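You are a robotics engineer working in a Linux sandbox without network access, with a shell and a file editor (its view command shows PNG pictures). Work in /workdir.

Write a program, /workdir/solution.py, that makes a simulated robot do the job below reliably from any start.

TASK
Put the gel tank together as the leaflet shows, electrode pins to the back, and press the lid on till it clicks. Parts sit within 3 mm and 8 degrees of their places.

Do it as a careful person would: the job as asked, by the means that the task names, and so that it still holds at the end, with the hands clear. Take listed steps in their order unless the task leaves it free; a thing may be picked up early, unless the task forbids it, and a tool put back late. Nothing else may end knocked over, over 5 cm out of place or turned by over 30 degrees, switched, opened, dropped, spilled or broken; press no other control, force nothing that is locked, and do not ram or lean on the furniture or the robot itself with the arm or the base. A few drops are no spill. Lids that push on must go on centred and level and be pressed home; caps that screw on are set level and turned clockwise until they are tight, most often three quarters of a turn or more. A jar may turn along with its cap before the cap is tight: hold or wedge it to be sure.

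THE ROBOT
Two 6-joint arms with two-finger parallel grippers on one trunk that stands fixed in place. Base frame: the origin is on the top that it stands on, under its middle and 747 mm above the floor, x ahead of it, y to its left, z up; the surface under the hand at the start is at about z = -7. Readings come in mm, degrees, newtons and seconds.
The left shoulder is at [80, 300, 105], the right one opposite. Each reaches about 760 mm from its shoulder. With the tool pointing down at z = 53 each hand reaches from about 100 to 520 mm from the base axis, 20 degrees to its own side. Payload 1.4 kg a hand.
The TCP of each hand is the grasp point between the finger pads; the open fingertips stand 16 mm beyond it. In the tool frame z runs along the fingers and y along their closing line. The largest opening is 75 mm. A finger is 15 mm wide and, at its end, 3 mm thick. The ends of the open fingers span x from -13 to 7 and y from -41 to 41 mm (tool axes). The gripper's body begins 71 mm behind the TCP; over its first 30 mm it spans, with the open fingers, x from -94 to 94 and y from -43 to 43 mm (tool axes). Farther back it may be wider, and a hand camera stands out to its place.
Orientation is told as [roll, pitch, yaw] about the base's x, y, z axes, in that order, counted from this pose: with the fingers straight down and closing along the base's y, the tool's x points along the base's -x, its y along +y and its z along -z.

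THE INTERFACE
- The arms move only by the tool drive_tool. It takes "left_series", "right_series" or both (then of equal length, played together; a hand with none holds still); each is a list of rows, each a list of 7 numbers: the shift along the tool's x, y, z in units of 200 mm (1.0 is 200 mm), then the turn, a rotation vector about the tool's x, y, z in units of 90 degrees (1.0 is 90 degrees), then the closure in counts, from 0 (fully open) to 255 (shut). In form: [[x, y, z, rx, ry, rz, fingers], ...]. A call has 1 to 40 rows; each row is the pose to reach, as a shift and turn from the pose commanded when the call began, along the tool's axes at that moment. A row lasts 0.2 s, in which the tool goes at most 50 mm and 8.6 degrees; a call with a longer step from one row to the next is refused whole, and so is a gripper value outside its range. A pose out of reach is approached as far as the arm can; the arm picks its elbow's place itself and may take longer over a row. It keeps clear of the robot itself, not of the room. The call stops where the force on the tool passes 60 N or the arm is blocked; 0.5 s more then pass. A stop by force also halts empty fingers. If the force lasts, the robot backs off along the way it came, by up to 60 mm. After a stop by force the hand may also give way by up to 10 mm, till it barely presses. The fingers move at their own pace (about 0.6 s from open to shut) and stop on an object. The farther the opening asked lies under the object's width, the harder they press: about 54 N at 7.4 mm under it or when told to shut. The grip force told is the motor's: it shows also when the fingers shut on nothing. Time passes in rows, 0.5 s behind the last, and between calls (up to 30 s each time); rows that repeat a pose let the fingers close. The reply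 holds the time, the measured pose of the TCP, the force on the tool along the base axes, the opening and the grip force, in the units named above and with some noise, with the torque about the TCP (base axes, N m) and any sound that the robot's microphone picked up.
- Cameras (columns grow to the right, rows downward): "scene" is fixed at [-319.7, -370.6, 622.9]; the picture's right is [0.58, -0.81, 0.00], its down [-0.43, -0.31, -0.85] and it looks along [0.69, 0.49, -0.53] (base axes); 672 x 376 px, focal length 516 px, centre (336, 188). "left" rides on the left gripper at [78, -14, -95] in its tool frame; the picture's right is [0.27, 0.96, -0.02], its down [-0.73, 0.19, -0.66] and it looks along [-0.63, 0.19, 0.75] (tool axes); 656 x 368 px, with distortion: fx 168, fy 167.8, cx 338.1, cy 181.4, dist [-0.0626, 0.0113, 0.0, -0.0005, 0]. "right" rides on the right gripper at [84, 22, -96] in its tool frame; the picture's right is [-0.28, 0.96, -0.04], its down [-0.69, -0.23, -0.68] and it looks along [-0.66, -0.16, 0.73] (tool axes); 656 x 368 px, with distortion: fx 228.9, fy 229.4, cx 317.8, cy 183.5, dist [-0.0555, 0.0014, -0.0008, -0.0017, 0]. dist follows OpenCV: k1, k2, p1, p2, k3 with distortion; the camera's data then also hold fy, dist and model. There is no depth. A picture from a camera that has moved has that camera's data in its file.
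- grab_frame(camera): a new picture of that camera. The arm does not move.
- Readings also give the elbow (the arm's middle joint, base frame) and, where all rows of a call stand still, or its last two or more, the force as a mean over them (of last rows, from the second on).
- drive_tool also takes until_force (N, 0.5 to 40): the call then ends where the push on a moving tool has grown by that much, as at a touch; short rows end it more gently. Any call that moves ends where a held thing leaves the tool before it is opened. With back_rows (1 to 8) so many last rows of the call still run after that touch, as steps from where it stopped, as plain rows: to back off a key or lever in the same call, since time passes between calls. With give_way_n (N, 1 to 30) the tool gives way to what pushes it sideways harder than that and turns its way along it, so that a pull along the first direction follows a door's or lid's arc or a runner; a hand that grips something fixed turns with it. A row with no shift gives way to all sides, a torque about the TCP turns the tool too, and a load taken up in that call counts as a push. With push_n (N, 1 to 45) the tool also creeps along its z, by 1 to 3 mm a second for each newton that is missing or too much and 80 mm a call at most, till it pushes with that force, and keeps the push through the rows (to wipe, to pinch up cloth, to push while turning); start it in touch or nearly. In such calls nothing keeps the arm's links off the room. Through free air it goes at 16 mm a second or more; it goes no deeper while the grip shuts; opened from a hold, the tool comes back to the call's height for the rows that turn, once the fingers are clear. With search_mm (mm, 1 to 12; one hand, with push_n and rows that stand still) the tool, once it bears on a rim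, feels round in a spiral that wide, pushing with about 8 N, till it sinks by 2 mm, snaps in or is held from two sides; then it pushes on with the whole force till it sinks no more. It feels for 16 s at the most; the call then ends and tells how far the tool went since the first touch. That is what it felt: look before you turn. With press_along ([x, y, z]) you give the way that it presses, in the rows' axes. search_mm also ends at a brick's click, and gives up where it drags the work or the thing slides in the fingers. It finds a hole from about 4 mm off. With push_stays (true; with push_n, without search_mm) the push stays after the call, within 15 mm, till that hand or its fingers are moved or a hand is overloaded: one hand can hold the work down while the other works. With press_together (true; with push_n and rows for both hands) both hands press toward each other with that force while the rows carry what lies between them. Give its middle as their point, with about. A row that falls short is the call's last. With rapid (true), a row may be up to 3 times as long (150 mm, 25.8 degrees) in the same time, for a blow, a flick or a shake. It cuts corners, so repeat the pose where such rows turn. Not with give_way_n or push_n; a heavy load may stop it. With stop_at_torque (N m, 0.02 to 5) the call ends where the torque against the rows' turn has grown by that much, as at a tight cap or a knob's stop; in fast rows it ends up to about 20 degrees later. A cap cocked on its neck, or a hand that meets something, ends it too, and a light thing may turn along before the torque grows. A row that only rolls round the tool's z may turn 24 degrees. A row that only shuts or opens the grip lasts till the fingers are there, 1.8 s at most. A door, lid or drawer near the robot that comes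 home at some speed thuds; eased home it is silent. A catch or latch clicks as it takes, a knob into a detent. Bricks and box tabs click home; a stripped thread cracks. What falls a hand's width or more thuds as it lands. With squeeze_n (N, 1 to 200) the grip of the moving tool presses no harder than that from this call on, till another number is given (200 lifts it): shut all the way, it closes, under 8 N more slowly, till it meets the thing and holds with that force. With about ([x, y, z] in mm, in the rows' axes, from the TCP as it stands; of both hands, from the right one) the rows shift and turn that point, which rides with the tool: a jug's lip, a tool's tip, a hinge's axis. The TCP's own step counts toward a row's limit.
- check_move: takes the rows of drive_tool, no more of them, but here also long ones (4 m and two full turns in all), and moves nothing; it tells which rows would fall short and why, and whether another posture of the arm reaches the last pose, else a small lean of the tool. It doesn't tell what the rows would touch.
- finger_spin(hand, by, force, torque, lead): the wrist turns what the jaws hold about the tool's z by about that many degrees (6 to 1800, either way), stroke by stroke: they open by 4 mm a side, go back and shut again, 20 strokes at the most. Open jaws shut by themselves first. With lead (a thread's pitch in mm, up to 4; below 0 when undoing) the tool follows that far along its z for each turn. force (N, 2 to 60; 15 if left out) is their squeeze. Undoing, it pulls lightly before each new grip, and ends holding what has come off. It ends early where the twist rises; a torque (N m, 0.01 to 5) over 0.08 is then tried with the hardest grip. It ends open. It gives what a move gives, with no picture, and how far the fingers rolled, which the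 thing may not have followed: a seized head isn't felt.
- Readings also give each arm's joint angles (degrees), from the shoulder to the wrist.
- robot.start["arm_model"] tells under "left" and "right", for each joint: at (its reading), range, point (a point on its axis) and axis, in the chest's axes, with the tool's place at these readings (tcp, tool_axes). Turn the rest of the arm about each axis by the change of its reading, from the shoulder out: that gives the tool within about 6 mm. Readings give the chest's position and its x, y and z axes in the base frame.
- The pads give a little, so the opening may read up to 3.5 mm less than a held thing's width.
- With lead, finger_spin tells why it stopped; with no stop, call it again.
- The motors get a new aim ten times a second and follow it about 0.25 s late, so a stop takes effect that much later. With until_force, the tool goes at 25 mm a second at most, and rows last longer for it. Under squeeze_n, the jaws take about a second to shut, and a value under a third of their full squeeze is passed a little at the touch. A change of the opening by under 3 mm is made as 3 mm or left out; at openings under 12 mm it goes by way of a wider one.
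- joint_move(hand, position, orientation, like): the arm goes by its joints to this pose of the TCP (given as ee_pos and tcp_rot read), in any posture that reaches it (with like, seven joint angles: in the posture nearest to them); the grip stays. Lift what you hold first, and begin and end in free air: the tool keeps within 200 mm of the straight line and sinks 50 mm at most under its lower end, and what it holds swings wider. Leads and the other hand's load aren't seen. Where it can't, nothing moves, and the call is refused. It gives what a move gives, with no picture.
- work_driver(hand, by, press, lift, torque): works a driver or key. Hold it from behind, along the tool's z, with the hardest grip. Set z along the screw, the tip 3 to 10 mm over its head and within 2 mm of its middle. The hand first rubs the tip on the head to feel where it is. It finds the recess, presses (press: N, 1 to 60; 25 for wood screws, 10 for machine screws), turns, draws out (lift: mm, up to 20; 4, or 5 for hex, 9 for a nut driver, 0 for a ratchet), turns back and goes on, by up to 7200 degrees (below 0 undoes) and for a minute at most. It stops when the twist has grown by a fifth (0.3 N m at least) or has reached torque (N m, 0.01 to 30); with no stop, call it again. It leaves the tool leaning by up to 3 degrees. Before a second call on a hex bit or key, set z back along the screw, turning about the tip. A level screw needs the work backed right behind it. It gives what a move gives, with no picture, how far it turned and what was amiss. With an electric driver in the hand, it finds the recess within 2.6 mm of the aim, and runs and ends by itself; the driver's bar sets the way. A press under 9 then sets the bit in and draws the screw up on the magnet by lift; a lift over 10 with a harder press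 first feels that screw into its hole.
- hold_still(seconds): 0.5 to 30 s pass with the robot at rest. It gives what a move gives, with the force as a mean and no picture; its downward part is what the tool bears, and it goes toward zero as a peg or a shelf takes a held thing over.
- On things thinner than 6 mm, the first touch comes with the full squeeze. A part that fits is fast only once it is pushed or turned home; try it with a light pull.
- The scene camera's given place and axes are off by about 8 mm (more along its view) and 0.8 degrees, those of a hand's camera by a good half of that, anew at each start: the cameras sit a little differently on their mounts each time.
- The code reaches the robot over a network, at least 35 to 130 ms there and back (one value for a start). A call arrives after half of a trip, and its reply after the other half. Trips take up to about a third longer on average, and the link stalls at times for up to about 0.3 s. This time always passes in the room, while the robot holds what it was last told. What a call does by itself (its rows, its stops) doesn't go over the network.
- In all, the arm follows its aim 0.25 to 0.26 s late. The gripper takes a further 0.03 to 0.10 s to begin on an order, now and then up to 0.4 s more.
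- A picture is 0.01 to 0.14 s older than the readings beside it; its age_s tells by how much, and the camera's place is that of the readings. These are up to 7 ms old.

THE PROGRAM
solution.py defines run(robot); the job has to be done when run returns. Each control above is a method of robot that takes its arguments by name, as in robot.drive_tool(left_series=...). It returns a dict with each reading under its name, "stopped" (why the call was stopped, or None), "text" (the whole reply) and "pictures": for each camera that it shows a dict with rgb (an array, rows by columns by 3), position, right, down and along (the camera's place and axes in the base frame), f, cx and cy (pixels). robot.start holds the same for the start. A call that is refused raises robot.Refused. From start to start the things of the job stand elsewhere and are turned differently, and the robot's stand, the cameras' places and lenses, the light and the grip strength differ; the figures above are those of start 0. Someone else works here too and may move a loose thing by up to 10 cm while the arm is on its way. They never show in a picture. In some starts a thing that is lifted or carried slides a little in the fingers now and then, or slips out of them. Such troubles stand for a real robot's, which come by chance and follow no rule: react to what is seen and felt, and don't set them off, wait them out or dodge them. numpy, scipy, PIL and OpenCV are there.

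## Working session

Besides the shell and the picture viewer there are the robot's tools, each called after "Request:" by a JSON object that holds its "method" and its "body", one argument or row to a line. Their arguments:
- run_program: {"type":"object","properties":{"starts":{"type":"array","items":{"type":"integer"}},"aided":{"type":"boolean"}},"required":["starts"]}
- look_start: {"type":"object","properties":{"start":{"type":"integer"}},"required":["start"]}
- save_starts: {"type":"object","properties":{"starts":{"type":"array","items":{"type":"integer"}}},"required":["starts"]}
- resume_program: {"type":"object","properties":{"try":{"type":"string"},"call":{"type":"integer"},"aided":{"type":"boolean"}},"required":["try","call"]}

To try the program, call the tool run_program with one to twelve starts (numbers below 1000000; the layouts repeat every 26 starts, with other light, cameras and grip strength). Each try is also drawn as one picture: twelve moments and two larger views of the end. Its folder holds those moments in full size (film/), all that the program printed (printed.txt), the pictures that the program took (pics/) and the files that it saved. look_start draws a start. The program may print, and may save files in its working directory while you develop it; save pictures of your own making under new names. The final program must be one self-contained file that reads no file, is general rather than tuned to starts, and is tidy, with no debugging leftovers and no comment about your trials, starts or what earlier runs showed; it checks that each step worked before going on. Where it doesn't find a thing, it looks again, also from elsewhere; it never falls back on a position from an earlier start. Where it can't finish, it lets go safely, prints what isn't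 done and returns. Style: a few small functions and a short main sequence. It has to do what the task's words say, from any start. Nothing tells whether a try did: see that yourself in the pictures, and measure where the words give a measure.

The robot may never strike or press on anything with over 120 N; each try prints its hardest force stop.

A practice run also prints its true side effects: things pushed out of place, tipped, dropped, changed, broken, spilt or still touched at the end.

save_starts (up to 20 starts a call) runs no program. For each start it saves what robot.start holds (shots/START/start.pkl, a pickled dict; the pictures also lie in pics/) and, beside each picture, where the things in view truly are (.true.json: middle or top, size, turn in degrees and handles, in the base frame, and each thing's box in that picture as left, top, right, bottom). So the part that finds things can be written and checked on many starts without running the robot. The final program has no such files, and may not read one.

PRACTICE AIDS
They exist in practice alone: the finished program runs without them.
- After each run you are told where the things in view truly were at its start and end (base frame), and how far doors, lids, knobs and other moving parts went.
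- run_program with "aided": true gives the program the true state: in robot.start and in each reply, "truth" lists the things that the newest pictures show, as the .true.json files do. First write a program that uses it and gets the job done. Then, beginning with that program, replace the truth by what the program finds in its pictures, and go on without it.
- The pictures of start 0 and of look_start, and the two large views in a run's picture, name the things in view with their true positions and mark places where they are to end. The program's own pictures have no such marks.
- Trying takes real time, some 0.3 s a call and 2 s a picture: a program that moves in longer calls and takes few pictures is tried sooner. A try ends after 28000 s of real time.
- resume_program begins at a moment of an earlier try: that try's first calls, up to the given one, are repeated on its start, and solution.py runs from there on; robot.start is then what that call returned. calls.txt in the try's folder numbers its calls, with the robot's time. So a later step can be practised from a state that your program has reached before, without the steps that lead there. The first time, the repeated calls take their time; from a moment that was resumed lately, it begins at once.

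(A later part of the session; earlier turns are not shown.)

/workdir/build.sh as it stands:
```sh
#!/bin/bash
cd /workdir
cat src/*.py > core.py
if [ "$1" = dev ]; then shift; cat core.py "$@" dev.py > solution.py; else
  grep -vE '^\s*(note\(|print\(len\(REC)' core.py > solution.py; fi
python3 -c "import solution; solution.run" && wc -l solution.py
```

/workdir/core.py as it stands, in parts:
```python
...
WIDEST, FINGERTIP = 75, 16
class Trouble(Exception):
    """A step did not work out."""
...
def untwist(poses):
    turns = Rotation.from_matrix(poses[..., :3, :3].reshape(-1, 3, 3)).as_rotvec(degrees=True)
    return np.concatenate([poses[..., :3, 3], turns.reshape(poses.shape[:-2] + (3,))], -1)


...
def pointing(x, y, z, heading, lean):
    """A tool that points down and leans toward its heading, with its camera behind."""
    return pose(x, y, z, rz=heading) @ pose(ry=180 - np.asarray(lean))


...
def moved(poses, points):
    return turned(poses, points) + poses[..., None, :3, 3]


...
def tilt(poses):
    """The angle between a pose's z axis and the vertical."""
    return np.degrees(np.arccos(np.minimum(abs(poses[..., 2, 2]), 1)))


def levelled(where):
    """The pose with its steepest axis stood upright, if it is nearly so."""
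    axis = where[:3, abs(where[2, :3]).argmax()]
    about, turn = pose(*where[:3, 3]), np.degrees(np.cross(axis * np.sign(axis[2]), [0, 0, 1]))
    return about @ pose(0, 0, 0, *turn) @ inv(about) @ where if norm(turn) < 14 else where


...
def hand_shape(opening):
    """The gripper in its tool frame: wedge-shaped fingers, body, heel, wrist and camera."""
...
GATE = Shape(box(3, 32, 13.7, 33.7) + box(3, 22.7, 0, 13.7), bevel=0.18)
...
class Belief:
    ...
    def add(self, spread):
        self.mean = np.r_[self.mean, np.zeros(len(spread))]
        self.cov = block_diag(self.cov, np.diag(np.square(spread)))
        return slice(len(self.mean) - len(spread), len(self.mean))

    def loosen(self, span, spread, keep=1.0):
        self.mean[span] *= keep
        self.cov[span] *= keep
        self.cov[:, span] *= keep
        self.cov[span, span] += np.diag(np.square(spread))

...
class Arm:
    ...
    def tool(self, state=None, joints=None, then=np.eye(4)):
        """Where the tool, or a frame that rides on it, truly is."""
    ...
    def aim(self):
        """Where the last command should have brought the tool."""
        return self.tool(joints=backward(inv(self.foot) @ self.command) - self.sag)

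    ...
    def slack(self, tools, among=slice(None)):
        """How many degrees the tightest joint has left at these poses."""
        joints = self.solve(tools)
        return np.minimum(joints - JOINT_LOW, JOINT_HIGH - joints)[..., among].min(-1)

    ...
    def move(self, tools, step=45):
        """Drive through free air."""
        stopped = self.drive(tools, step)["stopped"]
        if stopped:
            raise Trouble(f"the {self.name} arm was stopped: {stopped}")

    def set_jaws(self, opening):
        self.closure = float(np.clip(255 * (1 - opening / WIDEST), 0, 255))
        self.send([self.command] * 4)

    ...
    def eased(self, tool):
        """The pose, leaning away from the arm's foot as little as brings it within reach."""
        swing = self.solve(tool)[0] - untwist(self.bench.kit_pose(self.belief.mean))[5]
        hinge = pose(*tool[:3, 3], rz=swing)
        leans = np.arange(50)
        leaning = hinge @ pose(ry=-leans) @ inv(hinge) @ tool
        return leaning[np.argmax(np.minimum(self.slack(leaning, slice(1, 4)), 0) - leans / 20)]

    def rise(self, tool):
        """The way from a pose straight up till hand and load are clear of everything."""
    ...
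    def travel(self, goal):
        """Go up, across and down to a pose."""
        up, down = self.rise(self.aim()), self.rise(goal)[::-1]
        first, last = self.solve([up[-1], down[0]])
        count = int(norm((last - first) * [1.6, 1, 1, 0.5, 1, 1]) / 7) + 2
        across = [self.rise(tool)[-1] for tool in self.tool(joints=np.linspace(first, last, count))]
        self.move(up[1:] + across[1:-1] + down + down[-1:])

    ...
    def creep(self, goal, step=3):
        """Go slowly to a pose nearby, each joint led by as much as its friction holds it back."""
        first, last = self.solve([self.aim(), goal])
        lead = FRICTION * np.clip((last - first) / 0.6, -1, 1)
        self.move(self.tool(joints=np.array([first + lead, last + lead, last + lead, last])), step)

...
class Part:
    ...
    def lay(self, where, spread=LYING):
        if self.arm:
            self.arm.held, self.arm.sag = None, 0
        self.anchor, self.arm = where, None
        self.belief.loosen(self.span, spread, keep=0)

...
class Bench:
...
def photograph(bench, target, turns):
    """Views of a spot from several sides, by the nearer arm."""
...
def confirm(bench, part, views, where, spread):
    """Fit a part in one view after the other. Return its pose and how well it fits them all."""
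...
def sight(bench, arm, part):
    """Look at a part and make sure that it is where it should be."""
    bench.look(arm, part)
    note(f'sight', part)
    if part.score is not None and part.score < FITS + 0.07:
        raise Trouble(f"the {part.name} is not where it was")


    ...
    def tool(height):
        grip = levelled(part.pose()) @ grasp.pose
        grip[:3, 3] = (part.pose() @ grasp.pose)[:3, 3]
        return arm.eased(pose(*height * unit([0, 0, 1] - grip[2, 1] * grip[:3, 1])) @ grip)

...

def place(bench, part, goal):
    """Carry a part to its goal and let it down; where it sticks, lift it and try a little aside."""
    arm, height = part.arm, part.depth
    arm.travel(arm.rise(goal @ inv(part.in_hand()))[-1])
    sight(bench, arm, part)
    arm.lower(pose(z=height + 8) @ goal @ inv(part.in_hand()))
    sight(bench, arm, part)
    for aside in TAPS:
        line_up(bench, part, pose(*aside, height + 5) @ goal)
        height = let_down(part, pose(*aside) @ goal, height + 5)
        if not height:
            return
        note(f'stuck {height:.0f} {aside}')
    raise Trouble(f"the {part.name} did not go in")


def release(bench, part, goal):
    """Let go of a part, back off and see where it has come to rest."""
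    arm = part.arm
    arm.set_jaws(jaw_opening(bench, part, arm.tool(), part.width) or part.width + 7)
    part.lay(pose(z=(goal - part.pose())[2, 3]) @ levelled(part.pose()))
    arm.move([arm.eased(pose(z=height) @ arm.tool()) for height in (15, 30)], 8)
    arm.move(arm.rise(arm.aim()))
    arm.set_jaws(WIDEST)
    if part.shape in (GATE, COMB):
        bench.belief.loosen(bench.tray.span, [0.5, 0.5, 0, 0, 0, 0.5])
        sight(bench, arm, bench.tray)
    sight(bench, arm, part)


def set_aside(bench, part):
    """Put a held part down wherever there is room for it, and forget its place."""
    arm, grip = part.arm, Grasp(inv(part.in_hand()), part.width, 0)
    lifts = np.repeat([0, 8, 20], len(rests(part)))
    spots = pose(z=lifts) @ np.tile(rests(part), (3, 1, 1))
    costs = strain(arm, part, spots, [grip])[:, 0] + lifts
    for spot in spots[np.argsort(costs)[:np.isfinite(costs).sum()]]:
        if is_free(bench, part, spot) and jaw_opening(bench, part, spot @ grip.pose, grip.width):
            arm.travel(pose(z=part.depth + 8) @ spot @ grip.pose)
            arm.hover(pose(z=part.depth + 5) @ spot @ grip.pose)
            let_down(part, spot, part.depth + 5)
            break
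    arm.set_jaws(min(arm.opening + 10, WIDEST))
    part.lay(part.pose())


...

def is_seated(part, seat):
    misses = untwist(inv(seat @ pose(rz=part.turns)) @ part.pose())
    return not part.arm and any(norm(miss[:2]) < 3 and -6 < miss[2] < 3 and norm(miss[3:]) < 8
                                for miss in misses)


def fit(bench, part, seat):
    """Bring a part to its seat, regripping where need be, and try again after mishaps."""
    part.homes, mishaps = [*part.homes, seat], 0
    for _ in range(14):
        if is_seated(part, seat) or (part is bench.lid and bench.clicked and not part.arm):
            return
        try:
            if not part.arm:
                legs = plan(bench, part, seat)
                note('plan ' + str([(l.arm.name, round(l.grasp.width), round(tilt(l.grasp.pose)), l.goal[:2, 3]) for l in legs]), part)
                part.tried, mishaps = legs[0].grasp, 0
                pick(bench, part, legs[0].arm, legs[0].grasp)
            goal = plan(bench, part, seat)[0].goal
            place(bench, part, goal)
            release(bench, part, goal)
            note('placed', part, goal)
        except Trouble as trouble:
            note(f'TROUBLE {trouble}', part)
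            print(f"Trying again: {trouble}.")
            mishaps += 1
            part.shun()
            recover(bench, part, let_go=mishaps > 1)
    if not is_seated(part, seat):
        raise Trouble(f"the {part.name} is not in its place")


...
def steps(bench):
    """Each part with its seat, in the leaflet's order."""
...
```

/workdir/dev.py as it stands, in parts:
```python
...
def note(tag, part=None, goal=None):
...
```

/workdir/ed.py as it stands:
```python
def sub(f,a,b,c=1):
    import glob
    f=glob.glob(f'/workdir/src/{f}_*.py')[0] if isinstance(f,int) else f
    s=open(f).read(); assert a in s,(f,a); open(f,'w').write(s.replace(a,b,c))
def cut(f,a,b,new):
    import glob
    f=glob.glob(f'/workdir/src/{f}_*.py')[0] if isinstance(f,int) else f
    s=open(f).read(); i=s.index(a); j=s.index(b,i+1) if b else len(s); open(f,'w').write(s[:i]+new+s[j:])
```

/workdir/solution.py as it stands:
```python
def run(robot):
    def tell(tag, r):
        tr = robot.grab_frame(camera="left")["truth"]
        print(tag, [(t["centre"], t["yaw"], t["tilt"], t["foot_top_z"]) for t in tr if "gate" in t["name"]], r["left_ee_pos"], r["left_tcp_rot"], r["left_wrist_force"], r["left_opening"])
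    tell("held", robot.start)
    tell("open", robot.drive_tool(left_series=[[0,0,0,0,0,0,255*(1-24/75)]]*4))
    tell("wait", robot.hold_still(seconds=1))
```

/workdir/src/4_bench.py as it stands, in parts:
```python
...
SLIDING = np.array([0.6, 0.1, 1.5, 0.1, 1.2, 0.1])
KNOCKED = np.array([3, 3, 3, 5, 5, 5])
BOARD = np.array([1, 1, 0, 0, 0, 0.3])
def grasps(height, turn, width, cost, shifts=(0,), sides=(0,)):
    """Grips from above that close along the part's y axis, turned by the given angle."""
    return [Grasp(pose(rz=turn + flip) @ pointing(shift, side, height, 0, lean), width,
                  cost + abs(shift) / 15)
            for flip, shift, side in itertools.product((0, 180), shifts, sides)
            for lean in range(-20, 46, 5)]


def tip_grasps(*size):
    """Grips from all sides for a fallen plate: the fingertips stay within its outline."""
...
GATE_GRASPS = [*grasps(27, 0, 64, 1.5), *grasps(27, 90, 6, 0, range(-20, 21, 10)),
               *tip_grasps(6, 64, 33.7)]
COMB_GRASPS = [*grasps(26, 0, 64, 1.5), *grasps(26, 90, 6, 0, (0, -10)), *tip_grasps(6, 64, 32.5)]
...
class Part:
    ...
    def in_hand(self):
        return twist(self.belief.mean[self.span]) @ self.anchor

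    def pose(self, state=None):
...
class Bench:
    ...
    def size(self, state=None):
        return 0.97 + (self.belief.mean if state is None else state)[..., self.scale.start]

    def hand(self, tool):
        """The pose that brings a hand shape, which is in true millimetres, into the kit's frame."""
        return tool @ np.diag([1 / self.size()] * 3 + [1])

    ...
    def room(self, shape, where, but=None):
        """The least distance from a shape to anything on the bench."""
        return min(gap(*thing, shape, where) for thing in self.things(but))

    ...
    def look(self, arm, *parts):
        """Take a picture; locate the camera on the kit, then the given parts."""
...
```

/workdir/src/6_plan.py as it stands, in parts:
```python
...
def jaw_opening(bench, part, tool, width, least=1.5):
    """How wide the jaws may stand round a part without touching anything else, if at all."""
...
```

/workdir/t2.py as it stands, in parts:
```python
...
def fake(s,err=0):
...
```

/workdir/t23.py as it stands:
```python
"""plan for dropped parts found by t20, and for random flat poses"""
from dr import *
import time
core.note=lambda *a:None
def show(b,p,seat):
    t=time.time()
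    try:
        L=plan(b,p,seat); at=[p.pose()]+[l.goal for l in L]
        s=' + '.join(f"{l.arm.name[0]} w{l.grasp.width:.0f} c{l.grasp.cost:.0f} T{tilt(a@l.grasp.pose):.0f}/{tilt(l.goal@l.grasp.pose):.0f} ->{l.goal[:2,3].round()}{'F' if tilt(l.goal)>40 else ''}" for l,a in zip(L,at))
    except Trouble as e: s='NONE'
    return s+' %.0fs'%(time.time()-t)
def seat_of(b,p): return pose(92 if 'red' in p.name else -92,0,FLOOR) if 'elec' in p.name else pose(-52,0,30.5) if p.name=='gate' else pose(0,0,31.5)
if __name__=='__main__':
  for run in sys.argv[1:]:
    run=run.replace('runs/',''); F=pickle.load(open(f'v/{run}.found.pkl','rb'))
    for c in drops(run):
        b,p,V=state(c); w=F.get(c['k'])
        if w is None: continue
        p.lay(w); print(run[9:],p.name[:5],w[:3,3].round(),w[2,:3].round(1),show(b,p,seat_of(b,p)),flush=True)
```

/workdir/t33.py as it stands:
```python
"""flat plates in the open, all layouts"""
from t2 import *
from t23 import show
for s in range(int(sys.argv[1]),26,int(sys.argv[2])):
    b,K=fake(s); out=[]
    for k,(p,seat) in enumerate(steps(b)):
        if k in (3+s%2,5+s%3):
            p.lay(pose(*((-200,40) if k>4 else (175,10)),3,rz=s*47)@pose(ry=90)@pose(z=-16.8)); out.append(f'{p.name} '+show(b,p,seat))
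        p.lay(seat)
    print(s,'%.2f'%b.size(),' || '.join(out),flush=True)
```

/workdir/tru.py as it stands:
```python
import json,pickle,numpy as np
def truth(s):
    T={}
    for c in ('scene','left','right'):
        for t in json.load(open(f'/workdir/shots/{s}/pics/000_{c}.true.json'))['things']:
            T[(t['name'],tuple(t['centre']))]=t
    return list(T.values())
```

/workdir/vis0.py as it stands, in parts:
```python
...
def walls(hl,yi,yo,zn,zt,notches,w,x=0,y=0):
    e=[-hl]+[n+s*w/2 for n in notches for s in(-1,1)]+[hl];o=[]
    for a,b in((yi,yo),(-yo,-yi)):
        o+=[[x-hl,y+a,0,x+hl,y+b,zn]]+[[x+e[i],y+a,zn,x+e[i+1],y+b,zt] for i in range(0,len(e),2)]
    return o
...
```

Request:
{"method": "resume_program", "body": {
  "try": "023_start115",
  "call": 181,
  "aided": true
}}

```text
start 115: the program ran to its end; ended at 361 s after 5 calls; force stops 0; side effects: geltank gate0 is still touched; picture: runs/030_start115/film.png
truly, at the start (base frame, mm): black electrode middle [260.0, 132.0, 38.0], turned -90.0 degrees; red electrode middle [421.0, -190.0, 38.0], turned 91.0 degrees; gel casting tray middle [455.0, 283.0, 15.0], turned -156.0 degrees; casting gate middle [298.0, -156.0, 19.0], turned -90.0 degrees; casting gate middle [287.0, -208.0, 23.0], turned 91.0 degrees; yellow gel comb middle [310.0, 220.0, 23.0], turned -89.0 degrees; green gel comb middle [310.0, 250.0, 23.0], turned -89.0 degrees; orange gel comb middle [311.0, 189.0, 23.0], turned -89.0 degrees; gel tank lid middle [398.0, -381.0, 16.0], turned -27.0 degrees; teal lab t-shirt middle [408.0, 464.0, 39.0], its own corners (two of the hem, then the upper outer ends) [[417.0, 370.0, -1.0], [389.0, 474.0, -3.0], [538.0, 384.0, 8.0], [349.0,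 394.0, -3.0]], the middle of its top edge [439.0, 574.0, 0.0], 12% lying open; gel tank middle [340.0, -29.0, 35.0], turned -89.0 degrees; gel tank kit board middle [340.0, -29.0, 11.0], turned -89.0 degrees; gel tank leaflet middle [605.0, -41.0, 128.0], turned -88.0 degrees
truly, at the end (base frame, mm): black electrode middle [339.0, 56.0, 46.0], turned -89.0 degrees; red electrode middle [341.0, -114.0, 46.0], turned -90.0 degrees; gel casting tray middle [341.0, -29.0, 39.0], turned 91.0 degrees; casting gate middle [370.0, 220.0, 18.0], turned -179.0 degrees; casting gate middle [287.0, -208.0, 23.0], turned 91.0 degrees; yellow gel comb middle [310.0, 220.0, 23.0], turned -89.0 degrees; green gel comb middle [310.0, 250.0, 23.0], turned -89.0 degrees; orange gel comb middle [311.0, 189.0, 23.0], turned -89.0 degrees; gel tank lid middle [398.0, -381.0, 16.0], turned -27.0 degrees; teal lab t-shirt middle [408.0, 464.0, 39.0], its own corners (two of the hem, then the upper outer ends) [[417.0, 370.0, -1.0], [389.0, 474.0, -3.0], [538.0, 384.0, 8.0], [349.0, 394.0, -3.0]], the middle of its top edge [439.0, 574.0, 0.0], 12% lying open; gel tank middle [341.0, -29.0, 35.0], turned -89.0 degrees; gel tank kit board middle [340.0, -29.0, 11.0], turned -89.0 degrees; gel tank leaflet middle [605.0, -41.0, 128.0], turned -88.0 degrees
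held [([374.0, 220.0, 19.0], -179.0, 1, [3.0, 35.0]), ([287.0, -208.0, 23.0], 91.0, 0, [7.0, 38.0])] [374.8, 228.9, 28.2] [3.5, 20.4, 92.5] [-0.8, -0.3, 1.4] 4.7
open [([370.0, 220.0, 18.0], -179.0, 15, [3.0, 34.0]), ([287.0, -208.0, 23.0], 91.0, 0, [7.0, 38.0])] [376.1, 229.5, 28.2] [3.2, 20.3, 92.5] [0.3, 1.1, 0.6] 23.6
wait [([370.0, 220.0, 18.0], -179.0, 15, [3.0, 34.0]), ([287.0, -208.0, 23.0], 91.0, 0, [7.0, 38.0])] [376.1, 229.5, 28.2] [3.2, 20.3, 92.5] [0.4, 0.3, 1.0] 23.6
```

```bash
cd /workdir && python3 - <<'E'
from ed import *
sub(7,'''def place(bench, part, goal):''','''def shuffle_in(comb, goal):
    """Work a comb to and fro lengthwise till its spine has dropped between the two walls."""
    for shift in (3, -3, 5, -5, 0):
        if (comb.pose() - goal)[2, 3] > 1.5:
            comb.arm.creep(pose(y=shift, z=-2) @ goal @ inv(comb.in_hand()))
            note(f'shuffle {shift}', comb, goal)


def place(bench, part, goal):''')
cut(7,'def release(bench','def set_aside','''def release(bench, part, goal):
    """Let go of a part, only a crack at first so that it can't tip over, and back off."""
    arm = part.arm
    arm.set_jaws(arm.opening + 5)
    arm.set_jaws(jaw_opening(bench, part, arm.tool(), part.width) or part.width + 7)
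    part.lay(pose(z=(goal - part.pose())[2, 3]) @ levelled(part.pose()))
    arm.move([arm.eased(pose(z=height) @ arm.tool()) for height in (15, 30)], 8)
    arm.move(arm.rise(arm.aim()))
    arm.set_jaws(WIDEST)
    if part.racks:
        bench.belief.loosen(bench.tray.span, [0.5, 0.5, 0, 0, 0, 0.5])
        bench.look(arm, bench.tray)
    sight(bench, arm, part)


def inspect(bench, part):
    """See from several sides how a part has come to rest."""
    views = photograph(bench, part.pose()[:2, 3], (-60, 0, 60))
    where, fit = confirm(bench, part, views, part.pose(), SETTLING)
    note(f'inspect {fit:.2f} {untwist(inv(part.pose()) @ where)}')
    if fit > 0.45:
        part.lay(where)


''')
cut(7,'def is_seated','def fit(','''def is_seated(part, seat):
    """Whether a part lies in its seat, with no end of it aside or standing proud."""
    points = part.shape.points
    misses = moved(part.pose(), points) - moved(seat @ pose(rz=part.turns), points)
    return not part.arm and any(norm(miss.mean(0)) < 3 and (abs(miss) < (5, 5, 2.8)).all()
                                for miss in misses)


''')
sub(7,'''            release(bench, part, goal)
''','''            if part.shape is COMB and tilt(goal) < 1:
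                shuffle_in(part, goal)
            release(bench, part, goal)
            inspect(bench, part)
''')
sub(4,'''KNOCKED =''','''SETTLING = np.array([1.5, 1.5, 2, 2.5, 2.5, 2])
KNOCKED =''')
E
grep -h " placed " runs/0{16,19,21,22,24,27}_*/notes.txt | sed -E 's/^ *[0-9]+ placed (k[0-9.]+ )?(red |black )?([a-z]+).*at \[([^]]*)\].*/\3 \4/' | python3 -c "
import sys,numpy as np
from collections import defaultdict
D=defaultdict(list)
for l in sys.stdin: w=l.split(); D[w[0]].append([float(x) for x in w[1:]])
np.set_printoptions(precision=1,suppress=True,linewidth=200)
for k,a in D.items(): a=np.array(a); print(k,len(a),a.mean(0),a.std(0),a.min(0),a.max(0),np.sort(np.linalg.norm(a[:,:3],axis=1))[-5:])"; grep -h "sight tray" runs/0{19,21,24,27}_*/notes.txt | grep -v hand | awk '{print $5}' | sort -n | head -12 | tr '\n' ' '
```

```text
electrode 136 [ 0.  -0.  -0.   0.   0.1 -0.1] [0.6 0.9 0.6 0.3 0.4 0.5] [-2.9 -2.2 -1.3 -0.7 -1.1 -2.4] [2.  6.4 6.5 1.6 1.  1. ] [2.8 2.9 4.3 6.4 6.6]
tray 49 [ 0.2 -0.   0.3  0.1  0.   0. ] [0.6 0.4 0.3 0.2 0.1 0.1] [-1.2 -1.4 -0.6 -0.4 -0.2 -0.3] [1.7 0.6 1.1 1.  0.2 0.2] [1.4 1.5 1.7 1.7 1.8]
gate 77 [ 0.1 -0.  -0.   0.1 -0.2 -0.3] [0.4 0.4 0.1 0.2 0.3 0.3] [-1.1 -1.3 -0.1 -0.4 -1.3 -1.2] [1.3 0.9 0.2 0.5 0.8 0.4] [1.1 1.2 1.2 1.3 1.3]
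comb 115 [ 0.   0.  -0.   0.   0.   0.1] [0.4 0.5 0.1 0.2 0.4 0.4] [-1.1 -2.4 -0.2 -0.5 -1.  -0.8] [1.1 1.  0.1 0.4 1.  1.1] [1.2 1.3 1.5 1.6 2.4]
lid 47 [-0.   0.2  0.1  0.2 -0.2 -0. ] [0.3 0.6 0.3 0.5 0.2 0.1] [-0.6 -0.6 -0.3 -0.8 -0.7 -0.3] [0.8 3.8 1.  1.8 0.4 0.2] [0.9 0.9 0.9 1.  4. ]
None None 0.05 0.55 0.58 0.59 0.59 0.61 0.61 0.61 0.61 0.62 
```

```bash
cd /workdir && ./build.sh dev; (python3 t2.py 0 13 1 > v/t2_0.txt 2>&1 &  python3 t2.py 13 26 1 > v/t2_1.txt 2>&1; wait); cat v/t2_[01].txt | sed -E 's/s-?[0-9]+\/-?[0-9]+//g; s/\[.*\]//'; cat > t34.py <<'E'
from t2 import *
from t23 import show
for s in map(int,sys.argv[1:]):
  for err in range(5):
    b,K=fake(s,err); out=[]
    if err%2: b.gates.reverse()
    for k,(p,seat) in enumerate(steps(b)):
        if k in (3,4) and p.anchor is not None: out.append(f'{p.pose()[:2,3].round()} '+show(b,p,seat))
        p.lay(seat)
    print(s,' || '.join(out),flush=True)
E
(python3 t34.py 8 11 > v/t34_0.txt 2>&1 &  python3 t34.py 17 25 > v/t34_1.txt 2>&1; wait); cat v/t34_[01].txt | sed -E 's/ +/ /g'
```

```text
1527 solution.py
0  lw56L20 lw56L10 lw4L5 lw6L5 lw6L5 lw6L0 lw6L5 lw6L5 rw55L0+lw55L10 t9
1  - rw11L5 lw56L5 rw6L15 rw6L5 lw6L5 lw6L10 lw6L10 rw14L15 t5
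2  rw56L10 rw56L10 lw56L25 rw6L5 rw6L0 rw6L15 lw6L30 rw6L30 rw55L5 t7
3  rw11L0 rw56L0 lw56L25 rw6L5 rw6L0 rw6L10 rw6L10 rw6L20 rw55L0 t6
4  rw56L10 rw11L10 lw56L15 rw6L5 rw6L5 lw6L15 lw6L20 lw6L30 rw55L10 t6
5  lw11L0+rw11L5 rw56L0 lw56L25 rw6L5 rw6L0 rw6L15 rw6L20 rw64L25 rw14L10 t6
6  lw11L5 rw11L5 lw56L10 rw6L10 rw6L5 lw6L10 lw6L15 lw6L15 rw55L15 t6
7  rw56L10 rw11L5 lw56L15 rw6L5 rw6L5 lw6L15 lw6L15 lw6L25 rw55L10 t6
8  rw56L10 rw11L0 lw56L15 rw6L27 rw6L0 lw6L15 lw6L15 lw6L20 rw55L10 t19
9  lw11L5 rw56L0 lw56L15 rw6L5 rw6L5 lw6L15 lw6L20 lw6L25 rw55L10 t6
10  lw11L0+lw11L0 rw56L0 lw56L10 rw6L10 rw6L5 lw6L5 lw6L10 lw6L15 rw55L10 t7
11  lw11L0 rw56L0 lw56L5 lw6L35+lw6L5 rw6L5 lw6L5 lw6L5 lw6L10 rw55L10 t28
12  rw56L10 rw11L10 lw56L25 rw6L5 rw6L0 lw6L25 lw6L30 lw6L35 rw55L0+rw55L5 t8
13  rw56L10 - lw56L10 rw6L10 rw6L5 lw6L10 lw6L10 lw6L15 rw55L10 t5
14  rw11L0 rw56L0 lw56L25 rw6L5 rw6L0 rw6L20 lw6L30 lw6L35 rw55L0+rw55L5 t7
15  rw11L0 rw56L0 lw56L15 rw6L5 rw6L5 lw6L15 lw6L20 lw6L30 rw55L10 t6
16  lw11L5 rw11L5 lw56L10 rw6L5 rw6L0 lw6L10 lw6L10 lw6L15 rw55L5 t6
17  rw56L15 lw11L0+rw11L5 lw56L5 rw6L15 rw64L0 lw6L5 lw6L5 lw6L10 rw55L15 t13
18  rw56L10 rw11L5 lw56L10 rw6L10 rw6L5 lw6L10 lw6L15 lw6L15 rw55L10 t6
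19  lw11L0+lw11L5 rw56L0 lw56L10 rw6L5 rw6L5 lw6L15 lw6L20 lw6L25 rw55L5 t6
20  rw56L10 rw11L5 lw56L15 rw6L10 rw6L5 lw6L10 lw6L15 lw6L25 rw14L10 t6
21  rw11L0 rw56L0 lw56L20 rw6L5 rw6L0 rw6L10 rw6L10 rw6L5 rw55L5 t6
22  lw11L5 rw11L10 lw56L10 rw6L15 rw6L5 lw6L10 lw6L10 lw6L15 rw55L15 t6
23  rw11L10+lw11L5 - lw56L5 rw6L20 rw6L10 lw6L5 lw6L10 lw6L10 rw55L20 t6
24  lw56L10 rw56L0 lw56L15 rw6L15 rw6L5 lw6L5 lw6L10 lw6L10 rw55L15 t7
25  rw11L10+lw11L5 lw11L0+rw11L5 lw56L5 lw6L20 rw6L10 lw6L5 lw6L5 lw6L10 rw55L20 t9
8 [138. -65.] r w6 c10 T27/27 ->[-52. 0.] 14s || [194. -59.] r w6 c0 T5/5 ->[52. 0.] 1s
8 [194. -59.] r w6 c0 T5/5 ->[-52. 0.] 1s || [138. -65.] r w6 c10 T27/27 ->[52. 0.] 14s
8 [138. -65.] r w6 c10 T27/27 ->[-52. 0.] 13s || [194. -59.] r w6 c0 T5/5 ->[52. 0.] 1s
8 [194. -59.] r w6 c0 T10/10 ->[-52. 0.] 1s || [138. -65.] r w6 c10 T27/27 ->[52. 0.] 14s
8 [138. -65.] r w6 c10 T27/27 ->[-52. 0.] 13s || [194. -59.] r w6 c0 T5/5 ->[52. 0.] 1s
11 [137. -48.] r w6 c1 T35/35 ->[ -90. -110.] + l w6 c0 T5/5 ->[-52. 0.] 22s || [193. -61.] r w6 c0 T5/5 ->[52. 0.] 1s
11 [193. -61.] r w6 c0 T10/10 ->[-52. 0.] 1s || [137. -48.] l w6 c1 T35/35 ->[ 90. -110.] + r w6 c0 T5/5 ->[52. 0.] 24s
11 [137. -48.] r w6 c1 T35/35 ->[270. 40.] + r w6 c0 T5/5 ->[-52. 0.] 21s || [193. -61.] r w6 c0 T0/0 ->[52. 0.] 1s
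11 [193. -61.] r w6 c0 T10/10 ->[-52. 0.] 1s || [137. -48.] r w6 c1 T35/35 ->[ 90. -110.] + r w6 c0 T5/5 ->[52. 0.] 22s
11 [137. -48.] l w6 c1 T35/35 ->[-270. 40.] + l w6 c0 T5/5 ->[-52. 0.] 21s || [193. -61.] r w6 c0 T0/0 ->[52. 0.] 1s
17 [156. -61.] r w6 c0 T15/15 ->[-52. 0.] 1s || [220. -76.] r w64 c2 T0/0 ->[52. 0.] 9s
17 [220. -76.] r w64 c2 T10/10 ->[-52. 0.] 8s || [156. -61.] r w6 c0 T5/5 ->[52. 0.] 1s
17 [156. -61.] r w6 c0 T15/15 ->[-52. 0.] 1s || [220. -76.] r w64 c2 T0/0 ->[52. 0.] 9s
17 [220. -76.] r w64 c2 T5/5 ->[193. -60.] + r w6 c0 T15/15 ->[-52. 0.] 17s || [156. -61.] r w6 c0 T5/5 ->[52. 0.] 1s
17 [156. -61.] r w6 c0 T15/15 ->[-52. 0.] 1s || [220. -76.] r w64 c2 T5/5 ->[52. 0.] 8s
25 [138. -78.] l w6 c1 T15/15 ->[-52. 0.] 2s || [194. -58.] r w6 c0 T5/5 ->[52. 0.] 1s
25 [194. -58.] r w6 c0 T20/20 ->[-52. 0.] 1s || [138. -78.] r w6 c1 T10/10 ->[52. 0.] 2s
25 [138. -78.] l w6 c1 T15/15 ->[-52. 0.] 2s || [194. -58.] r w6 c0 T10/10 ->[52. 0.] 1s
25 [194. -58.] r w6 c0 T15/15 ->[-52. 0.] 1s || [138. -78.] r w6 c1 T5/5 ->[52. 0.] 2s
25 [138. -78.] l w6 c1 T15/15 ->[-52. 0.] 2s || [194. -58.] r w6 c0 T10/10 ->[52. 0.] 1s
```

```bash
cd /workdir && cat > t35.py <<'E'
from t2 import *
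s=int(sys.argv[1])
b,K=fake(s)
for k,(p,seat) in enumerate(steps(b)):
    if k==3: break
    p.lay(seat)
w=round(6*b.size())
for h in (27,32,37):
  for shift in (-30,-20,-10,0):
    row=[]
    for lean in range(10,46,5):
        g=pose(rz=90)@pointing(shift,0,h,0,lean)
        at=p.pose() if p.pose()[0,0]>0 else p.pose()@pose(rz=180)
        r=[b.room(hand_shape(w+7),b.hand(x@g),p) for x in (at,seat)]
        row.append('%4.1f/%4.1f%s'%(*r,'*' if min(r)>1.5 else ' '))
    print(h,'%3d'%shift,' '.join(row))
E
python3 t35.py 11 & python3 t35.py 8 > v/x.txt; wait; cat v/x.txt
```

```text
27 -30 -3.0/-1.7  -2.0/-1.5  -1.8/-1.7  -1.5/-1.5  -1.9/-1.5  -1.5/-1.8  -1.6/-2.5  -1.7/-2.3 
27 -20 -3.5/-1.9  -2.8/-1.7  -2.0/-1.7  -1.2/-1.9  -0.2/-1.3   1.5/-1.8   2.1/-1.0   1.6/-1.6 
27 -10 -4.1/ 4.7  -3.7/ 4.5  -3.2/ 4.2  -2.5/ 4.4  -1.9/ 4.1  -1.1/ 3.5  -0.2/ 3.7   0.7/ 3.1 
27   0 -4.7/ 8.2  -4.5/ 7.5  -4.3/ 7.3  -3.9/ 7.2  -3.5/ 6.7  -3.0/ 6.2  -2.3/ 6.0  -1.6/ 5.1 
32 -30 -1.6/-1.9  -1.5/-0.9  -1.5/-1.7  -1.4/-1.1  -1.2/-1.6  -1.1/-1.7  -1.0/-1.7  -1.0/-1.8 
32 -20 -1.9/-1.5  -1.2/-1.9  -0.5/-0.9   0.3/-0.7   1.2/-0.3   1.7/-0.1   3.8/ 0.4   4.1/ 0.7 
32 -10 -2.5/ 5.4  -2.1/ 5.7  -1.6/ 6.3  -1.1/ 5.6  -0.4/ 6.1   0.3/ 6.2   1.0/ 5.5   1.9/ 5.9*
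32   0 -3.1/ 9.9  -2.9/ 9.8  -2.7/ 8.5  -2.4/ 7.5  -2.1/ 6.8  -1.8/ 6.2  -1.1/ 7.2  -1.7/ 7.6 
37 -30 -1.0/-0.1  -0.5/-0.2   0.2/-0.4   0.8/-0.7   1.3/-0.7   1.7/-1.0   2.1/-1.4   2.0/-0.5 
37 -20 -0.3/-0.8   0.3/ 0.4   1.1/ 0.8   1.8/ 1.1   2.6/ 1.7*  2.8/ 2.8*  3.8/ 3.0*  4.8/ 3.5*
37 -10 -0.9/ 6.4  -0.5/ 7.3  -0.1/ 7.3   0.4/ 8.1   1.0/ 7.7   1.6/ 8.2*  2.3/ 8.6*  3.0/ 8.0*
37   0 -1.4/11.2  -1.4/ 9.8  -1.2/ 8.6  -1.0/ 7.9  -0.6/ 9.0  -0.3/ 8.9   0.2/ 8.3   0.7/ 8.9 
27 -30 -1.6/-1.9  -1.9/-1.2  -1.5/-1.6  -1.5/-1.2  -1.5/-1.5  -1.5/-1.6  -1.5/-2.4  -1.5/-2.4 
27 -20 -1.9/-1.7  -1.5/-1.5  -1.8/-1.5  -1.9/-1.7  -1.8/-1.5  -1.8/-1.6  -1.6/-1.2  -1.7/-1.8 
27 -10 -2.3/ 5.0  -1.3/ 4.6  -1.0/ 4.6  -1.3/ 4.8  -1.6/ 4.2  -2.0/ 3.8  -2.1/ 4.1  -2.1/ 3.1 
27   0 -2.9/ 8.7  -2.2/ 8.2  -1.4/ 7.8  -0.5/ 7.8   0.4/ 7.1   1.4/ 6.6   3.3/ 6.4*  2.9/ 5.6*
32 -30 -1.8/-1.7  -1.6/-1.1  -1.0/-1.9  -1.7/-1.1  -1.4/-1.5  -1.5/-1.6  -1.8/-1.8  -1.3/-1.3 
32 -20 -1.7/-1.3  -1.4/-1.7  -1.7/-1.0  -1.9/-0.6  -1.4/-0.3  -1.4/ 0.2  -1.5/ 0.7  -1.5/ 1.0 
32 -10 -0.6/ 5.6   0.3/ 6.0   0.8/ 6.5   0.9/ 5.9   1.0/ 6.4   0.9/ 6.3   0.8/ 5.7   0.6/ 6.2 
32   0 -1.2/ 9.9  -0.5/10.4   0.2/ 9.0   1.0/ 8.0   1.9/ 7.3*  2.3/ 6.9*  3.4/ 8.0*  5.1/ 8.2*
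37 -30 -1.6/ 0.4  -1.4/ 0.3  -1.3/ 0.1  -1.4/-0.2  -1.3/-0.5  -1.1/-0.6  -1.5/-0.9  -1.0/-0.3 
37 -20 -1.7/-0.5  -1.0/ 0.6  -1.8/ 1.2  -1.9/ 1.2  -1.8/ 1.8  -1.5/ 3.0  -1.1/ 3.4  -1.5/ 3.6 
37 -10  1.1/ 6.7   2.0/ 7.5*  2.2/ 7.5*  3.0/ 8.3*  3.2/ 8.0*  3.1/ 8.4*  3.8/ 8.8*  3.4/ 8.2*
37   0  0.5/11.7   1.1/10.4   1.8/ 9.1*  2.5/ 8.6*  3.3/ 9.8*  3.6/ 9.4*  3.7/ 8.7*  5.2/ 9.1*
```

```bash
cd /workdir && python3 - <<'E'
from ed import *
sub(4,'''               *tip_grasps(6, 64, 33.7)]''','''               *grasps(37, 90, 6, 4, range(-20, 11, 10)), *tip_grasps(6, 64, 33.7)]''')
E
./build.sh dev; (python3 t34.py 8 11 > v/t34_0.txt 2>&1 &  python3 t34.py 17 25 > v/t34_1.txt 2>&1; wait); cat v/t34_[01].txt | sed -E 's/ +/ /g'
```

```text
1527 solution.py
8 [138. -65.] r w6 c4 T20/20 ->[-52. 0.] 11s || [194. -59.] r w6 c0 T5/5 ->[52. 0.] 2s
8 [194. -59.] r w6 c0 T5/5 ->[-52. 0.] 2s || [138. -65.] r w6 c4 T20/20 ->[52. 0.] 14s
8 [138. -65.] r w6 c4 T20/20 ->[-52. 0.] 11s || [194. -59.] r w6 c0 T5/5 ->[52. 0.] 1s
8 [194. -59.] r w6 c0 T10/10 ->[-52. 0.] 1s || [138. -65.] r w6 c4 T20/20 ->[52. 0.] 13s
8 [138. -65.] r w6 c4 T20/20 ->[-52. 0.] 11s || [194. -59.] r w6 c0 T5/5 ->[52. 0.] 1s
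11 [137. -48.] r w6 c5 T30/30 ->[-52. 0.] 22s || [193. -61.] r w6 c0 T5/5 ->[52. 0.] 2s
11 [193. -61.] r w6 c0 T10/10 ->[-52. 0.] 1s || [137. -48.] r w6 c5 T30/30 ->[52. 0.] 26s
11 [137. -48.] r w6 c5 T30/30 ->[-52. 0.] 22s || [193. -61.] r w6 c0 T0/0 ->[52. 0.] 2s
11 [193. -61.] r w6 c0 T10/10 ->[-52. 0.] 1s || [137. -48.] r w6 c5 T30/30 ->[52. 0.] 23s
11 [137. -48.] r w6 c5 T30/30 ->[-52. 0.] 22s || [193. -61.] r w6 c0 T0/0 ->[52. 0.] 2s
17 [156. -61.] r w6 c0 T15/15 ->[-52. 0.] 2s || [220. -76.] r w64 c2 T0/0 ->[52. 0.] 9s
17 [220. -76.] r w64 c2 T10/10 ->[-52. 0.] 8s || [156. -61.] r w6 c0 T5/5 ->[52. 0.] 2s
17 [156. -61.] r w6 c0 T15/15 ->[-52. 0.] 2s || [220. -76.] r w64 c2 T0/0 ->[52. 0.] 8s
17 [220. -76.] r w6 c4 T15/15 ->[-52. 0.] 13s || [156. -61.] r w6 c0 T5/5 ->[52. 0.] 1s
17 [156. -61.] r w6 c0 T15/15 ->[-52. 0.] 1s || [220. -76.] r w64 c2 T5/5 ->[52. 0.] 9s
25 [138. -78.] l w6 c1 T15/15 ->[-52. 0.] 3s || [194. -58.] r w6 c0 T5/5 ->[52. 0.] 1s
25 [194. -58.] r w6 c0 T20/20 ->[-52. 0.] 1s || [138. -78.] r w6 c1 T10/10 ->[52. 0.] 3s
25 [138. -78.] l w6 c1 T15/15 ->[-52. 0.] 3s || [194. -58.] r w6 c0 T10/10 ->[52. 0.] 2s
25 [194. -58.] r w6 c0 T15/15 ->[-52. 0.] 2s || [138. -78.] r w6 c1 T5/5 ->[52. 0.] 2s
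25 [138. -78.] l w6 c1 T15/15 ->[-52. 0.] 2s || [194. -58.] r w6 c0 T10/10 ->[52. 0.] 2s
```

```bash
cd /workdir && cat > ex11.py <<'E'

# fault experiment: a gate and a comb are tipped over in the open; two combs are left on their spine
_pick, _shuffle, _done = pick, shuffle_in, set()
def pick(bench, part, arm, grasp):
    _pick(bench, part, arm, grasp)
    racked = any(norm((n - part.pose())[:2, 3]) < 8 for n in part.racks)
    if racked and part.name not in _done and (part.shape is GATE or part is bench.combs[1]):
        _done.add(part.name)
        rng = np.random.default_rng(int(bench.robot.start['pictures']['left']['f'] * 50) + len(_done))
        for _ in range(300):
            spot = pose(rng.uniform(-300, 300), rng.uniform(-120, 110), 3, rz=rng.uniform(0, 360)) @ pose(ry=22)
            tool = spot @ inv(part.in_hand())
            if arm.slack(pose(z=30) @ tool) > 3 and arm.slack(tool) > 3 and bench.room(part.shape, pose(z=20) @ spot, part) > 18 and all(bench.room(part.shape, pose(x, y, 2) @ spot, part) > 0 for x in (-25, 25) for y in (-25, 25)) and bench.room(hand_shape(WIDEST), bench.hand(pose(z=12) @ tool), part) > 5:
                arm.travel(pose(z=20) @ tool); arm.creep(pose(z=4) @ tool); arm.set_jaws(30); arm.move([arm.eased(pose(z=50) @ arm.aim())]); arm.set_jaws(0)
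                raise Trouble(f'DROP {part.name}')
def shuffle_in(comb, goal):
    if goal[2, 3] < 20 or id(comb) in _done or comb is bench.combs[1]:
        return _shuffle(comb, goal)
    _done.add(id(comb))
    def go(y, z): comb.arm.creep(pose(0, y, z) @ goal @ inv(comb.in_hand()))
    for y in (-3.2, 3.0, -3.8, 2.4, -2.6):
        go(0, 7); go(y, 7); go(y, 2); go(y, -3); note(f'EXP {y}', comb, goal)
        if (comb.pose() - goal)[2, 3] > 2.5: break
    if comb is bench.combs[0]: _shuffle(comb, goal)
E
./build.sh dev ex11.py
```

```text
1551 solution.py
```

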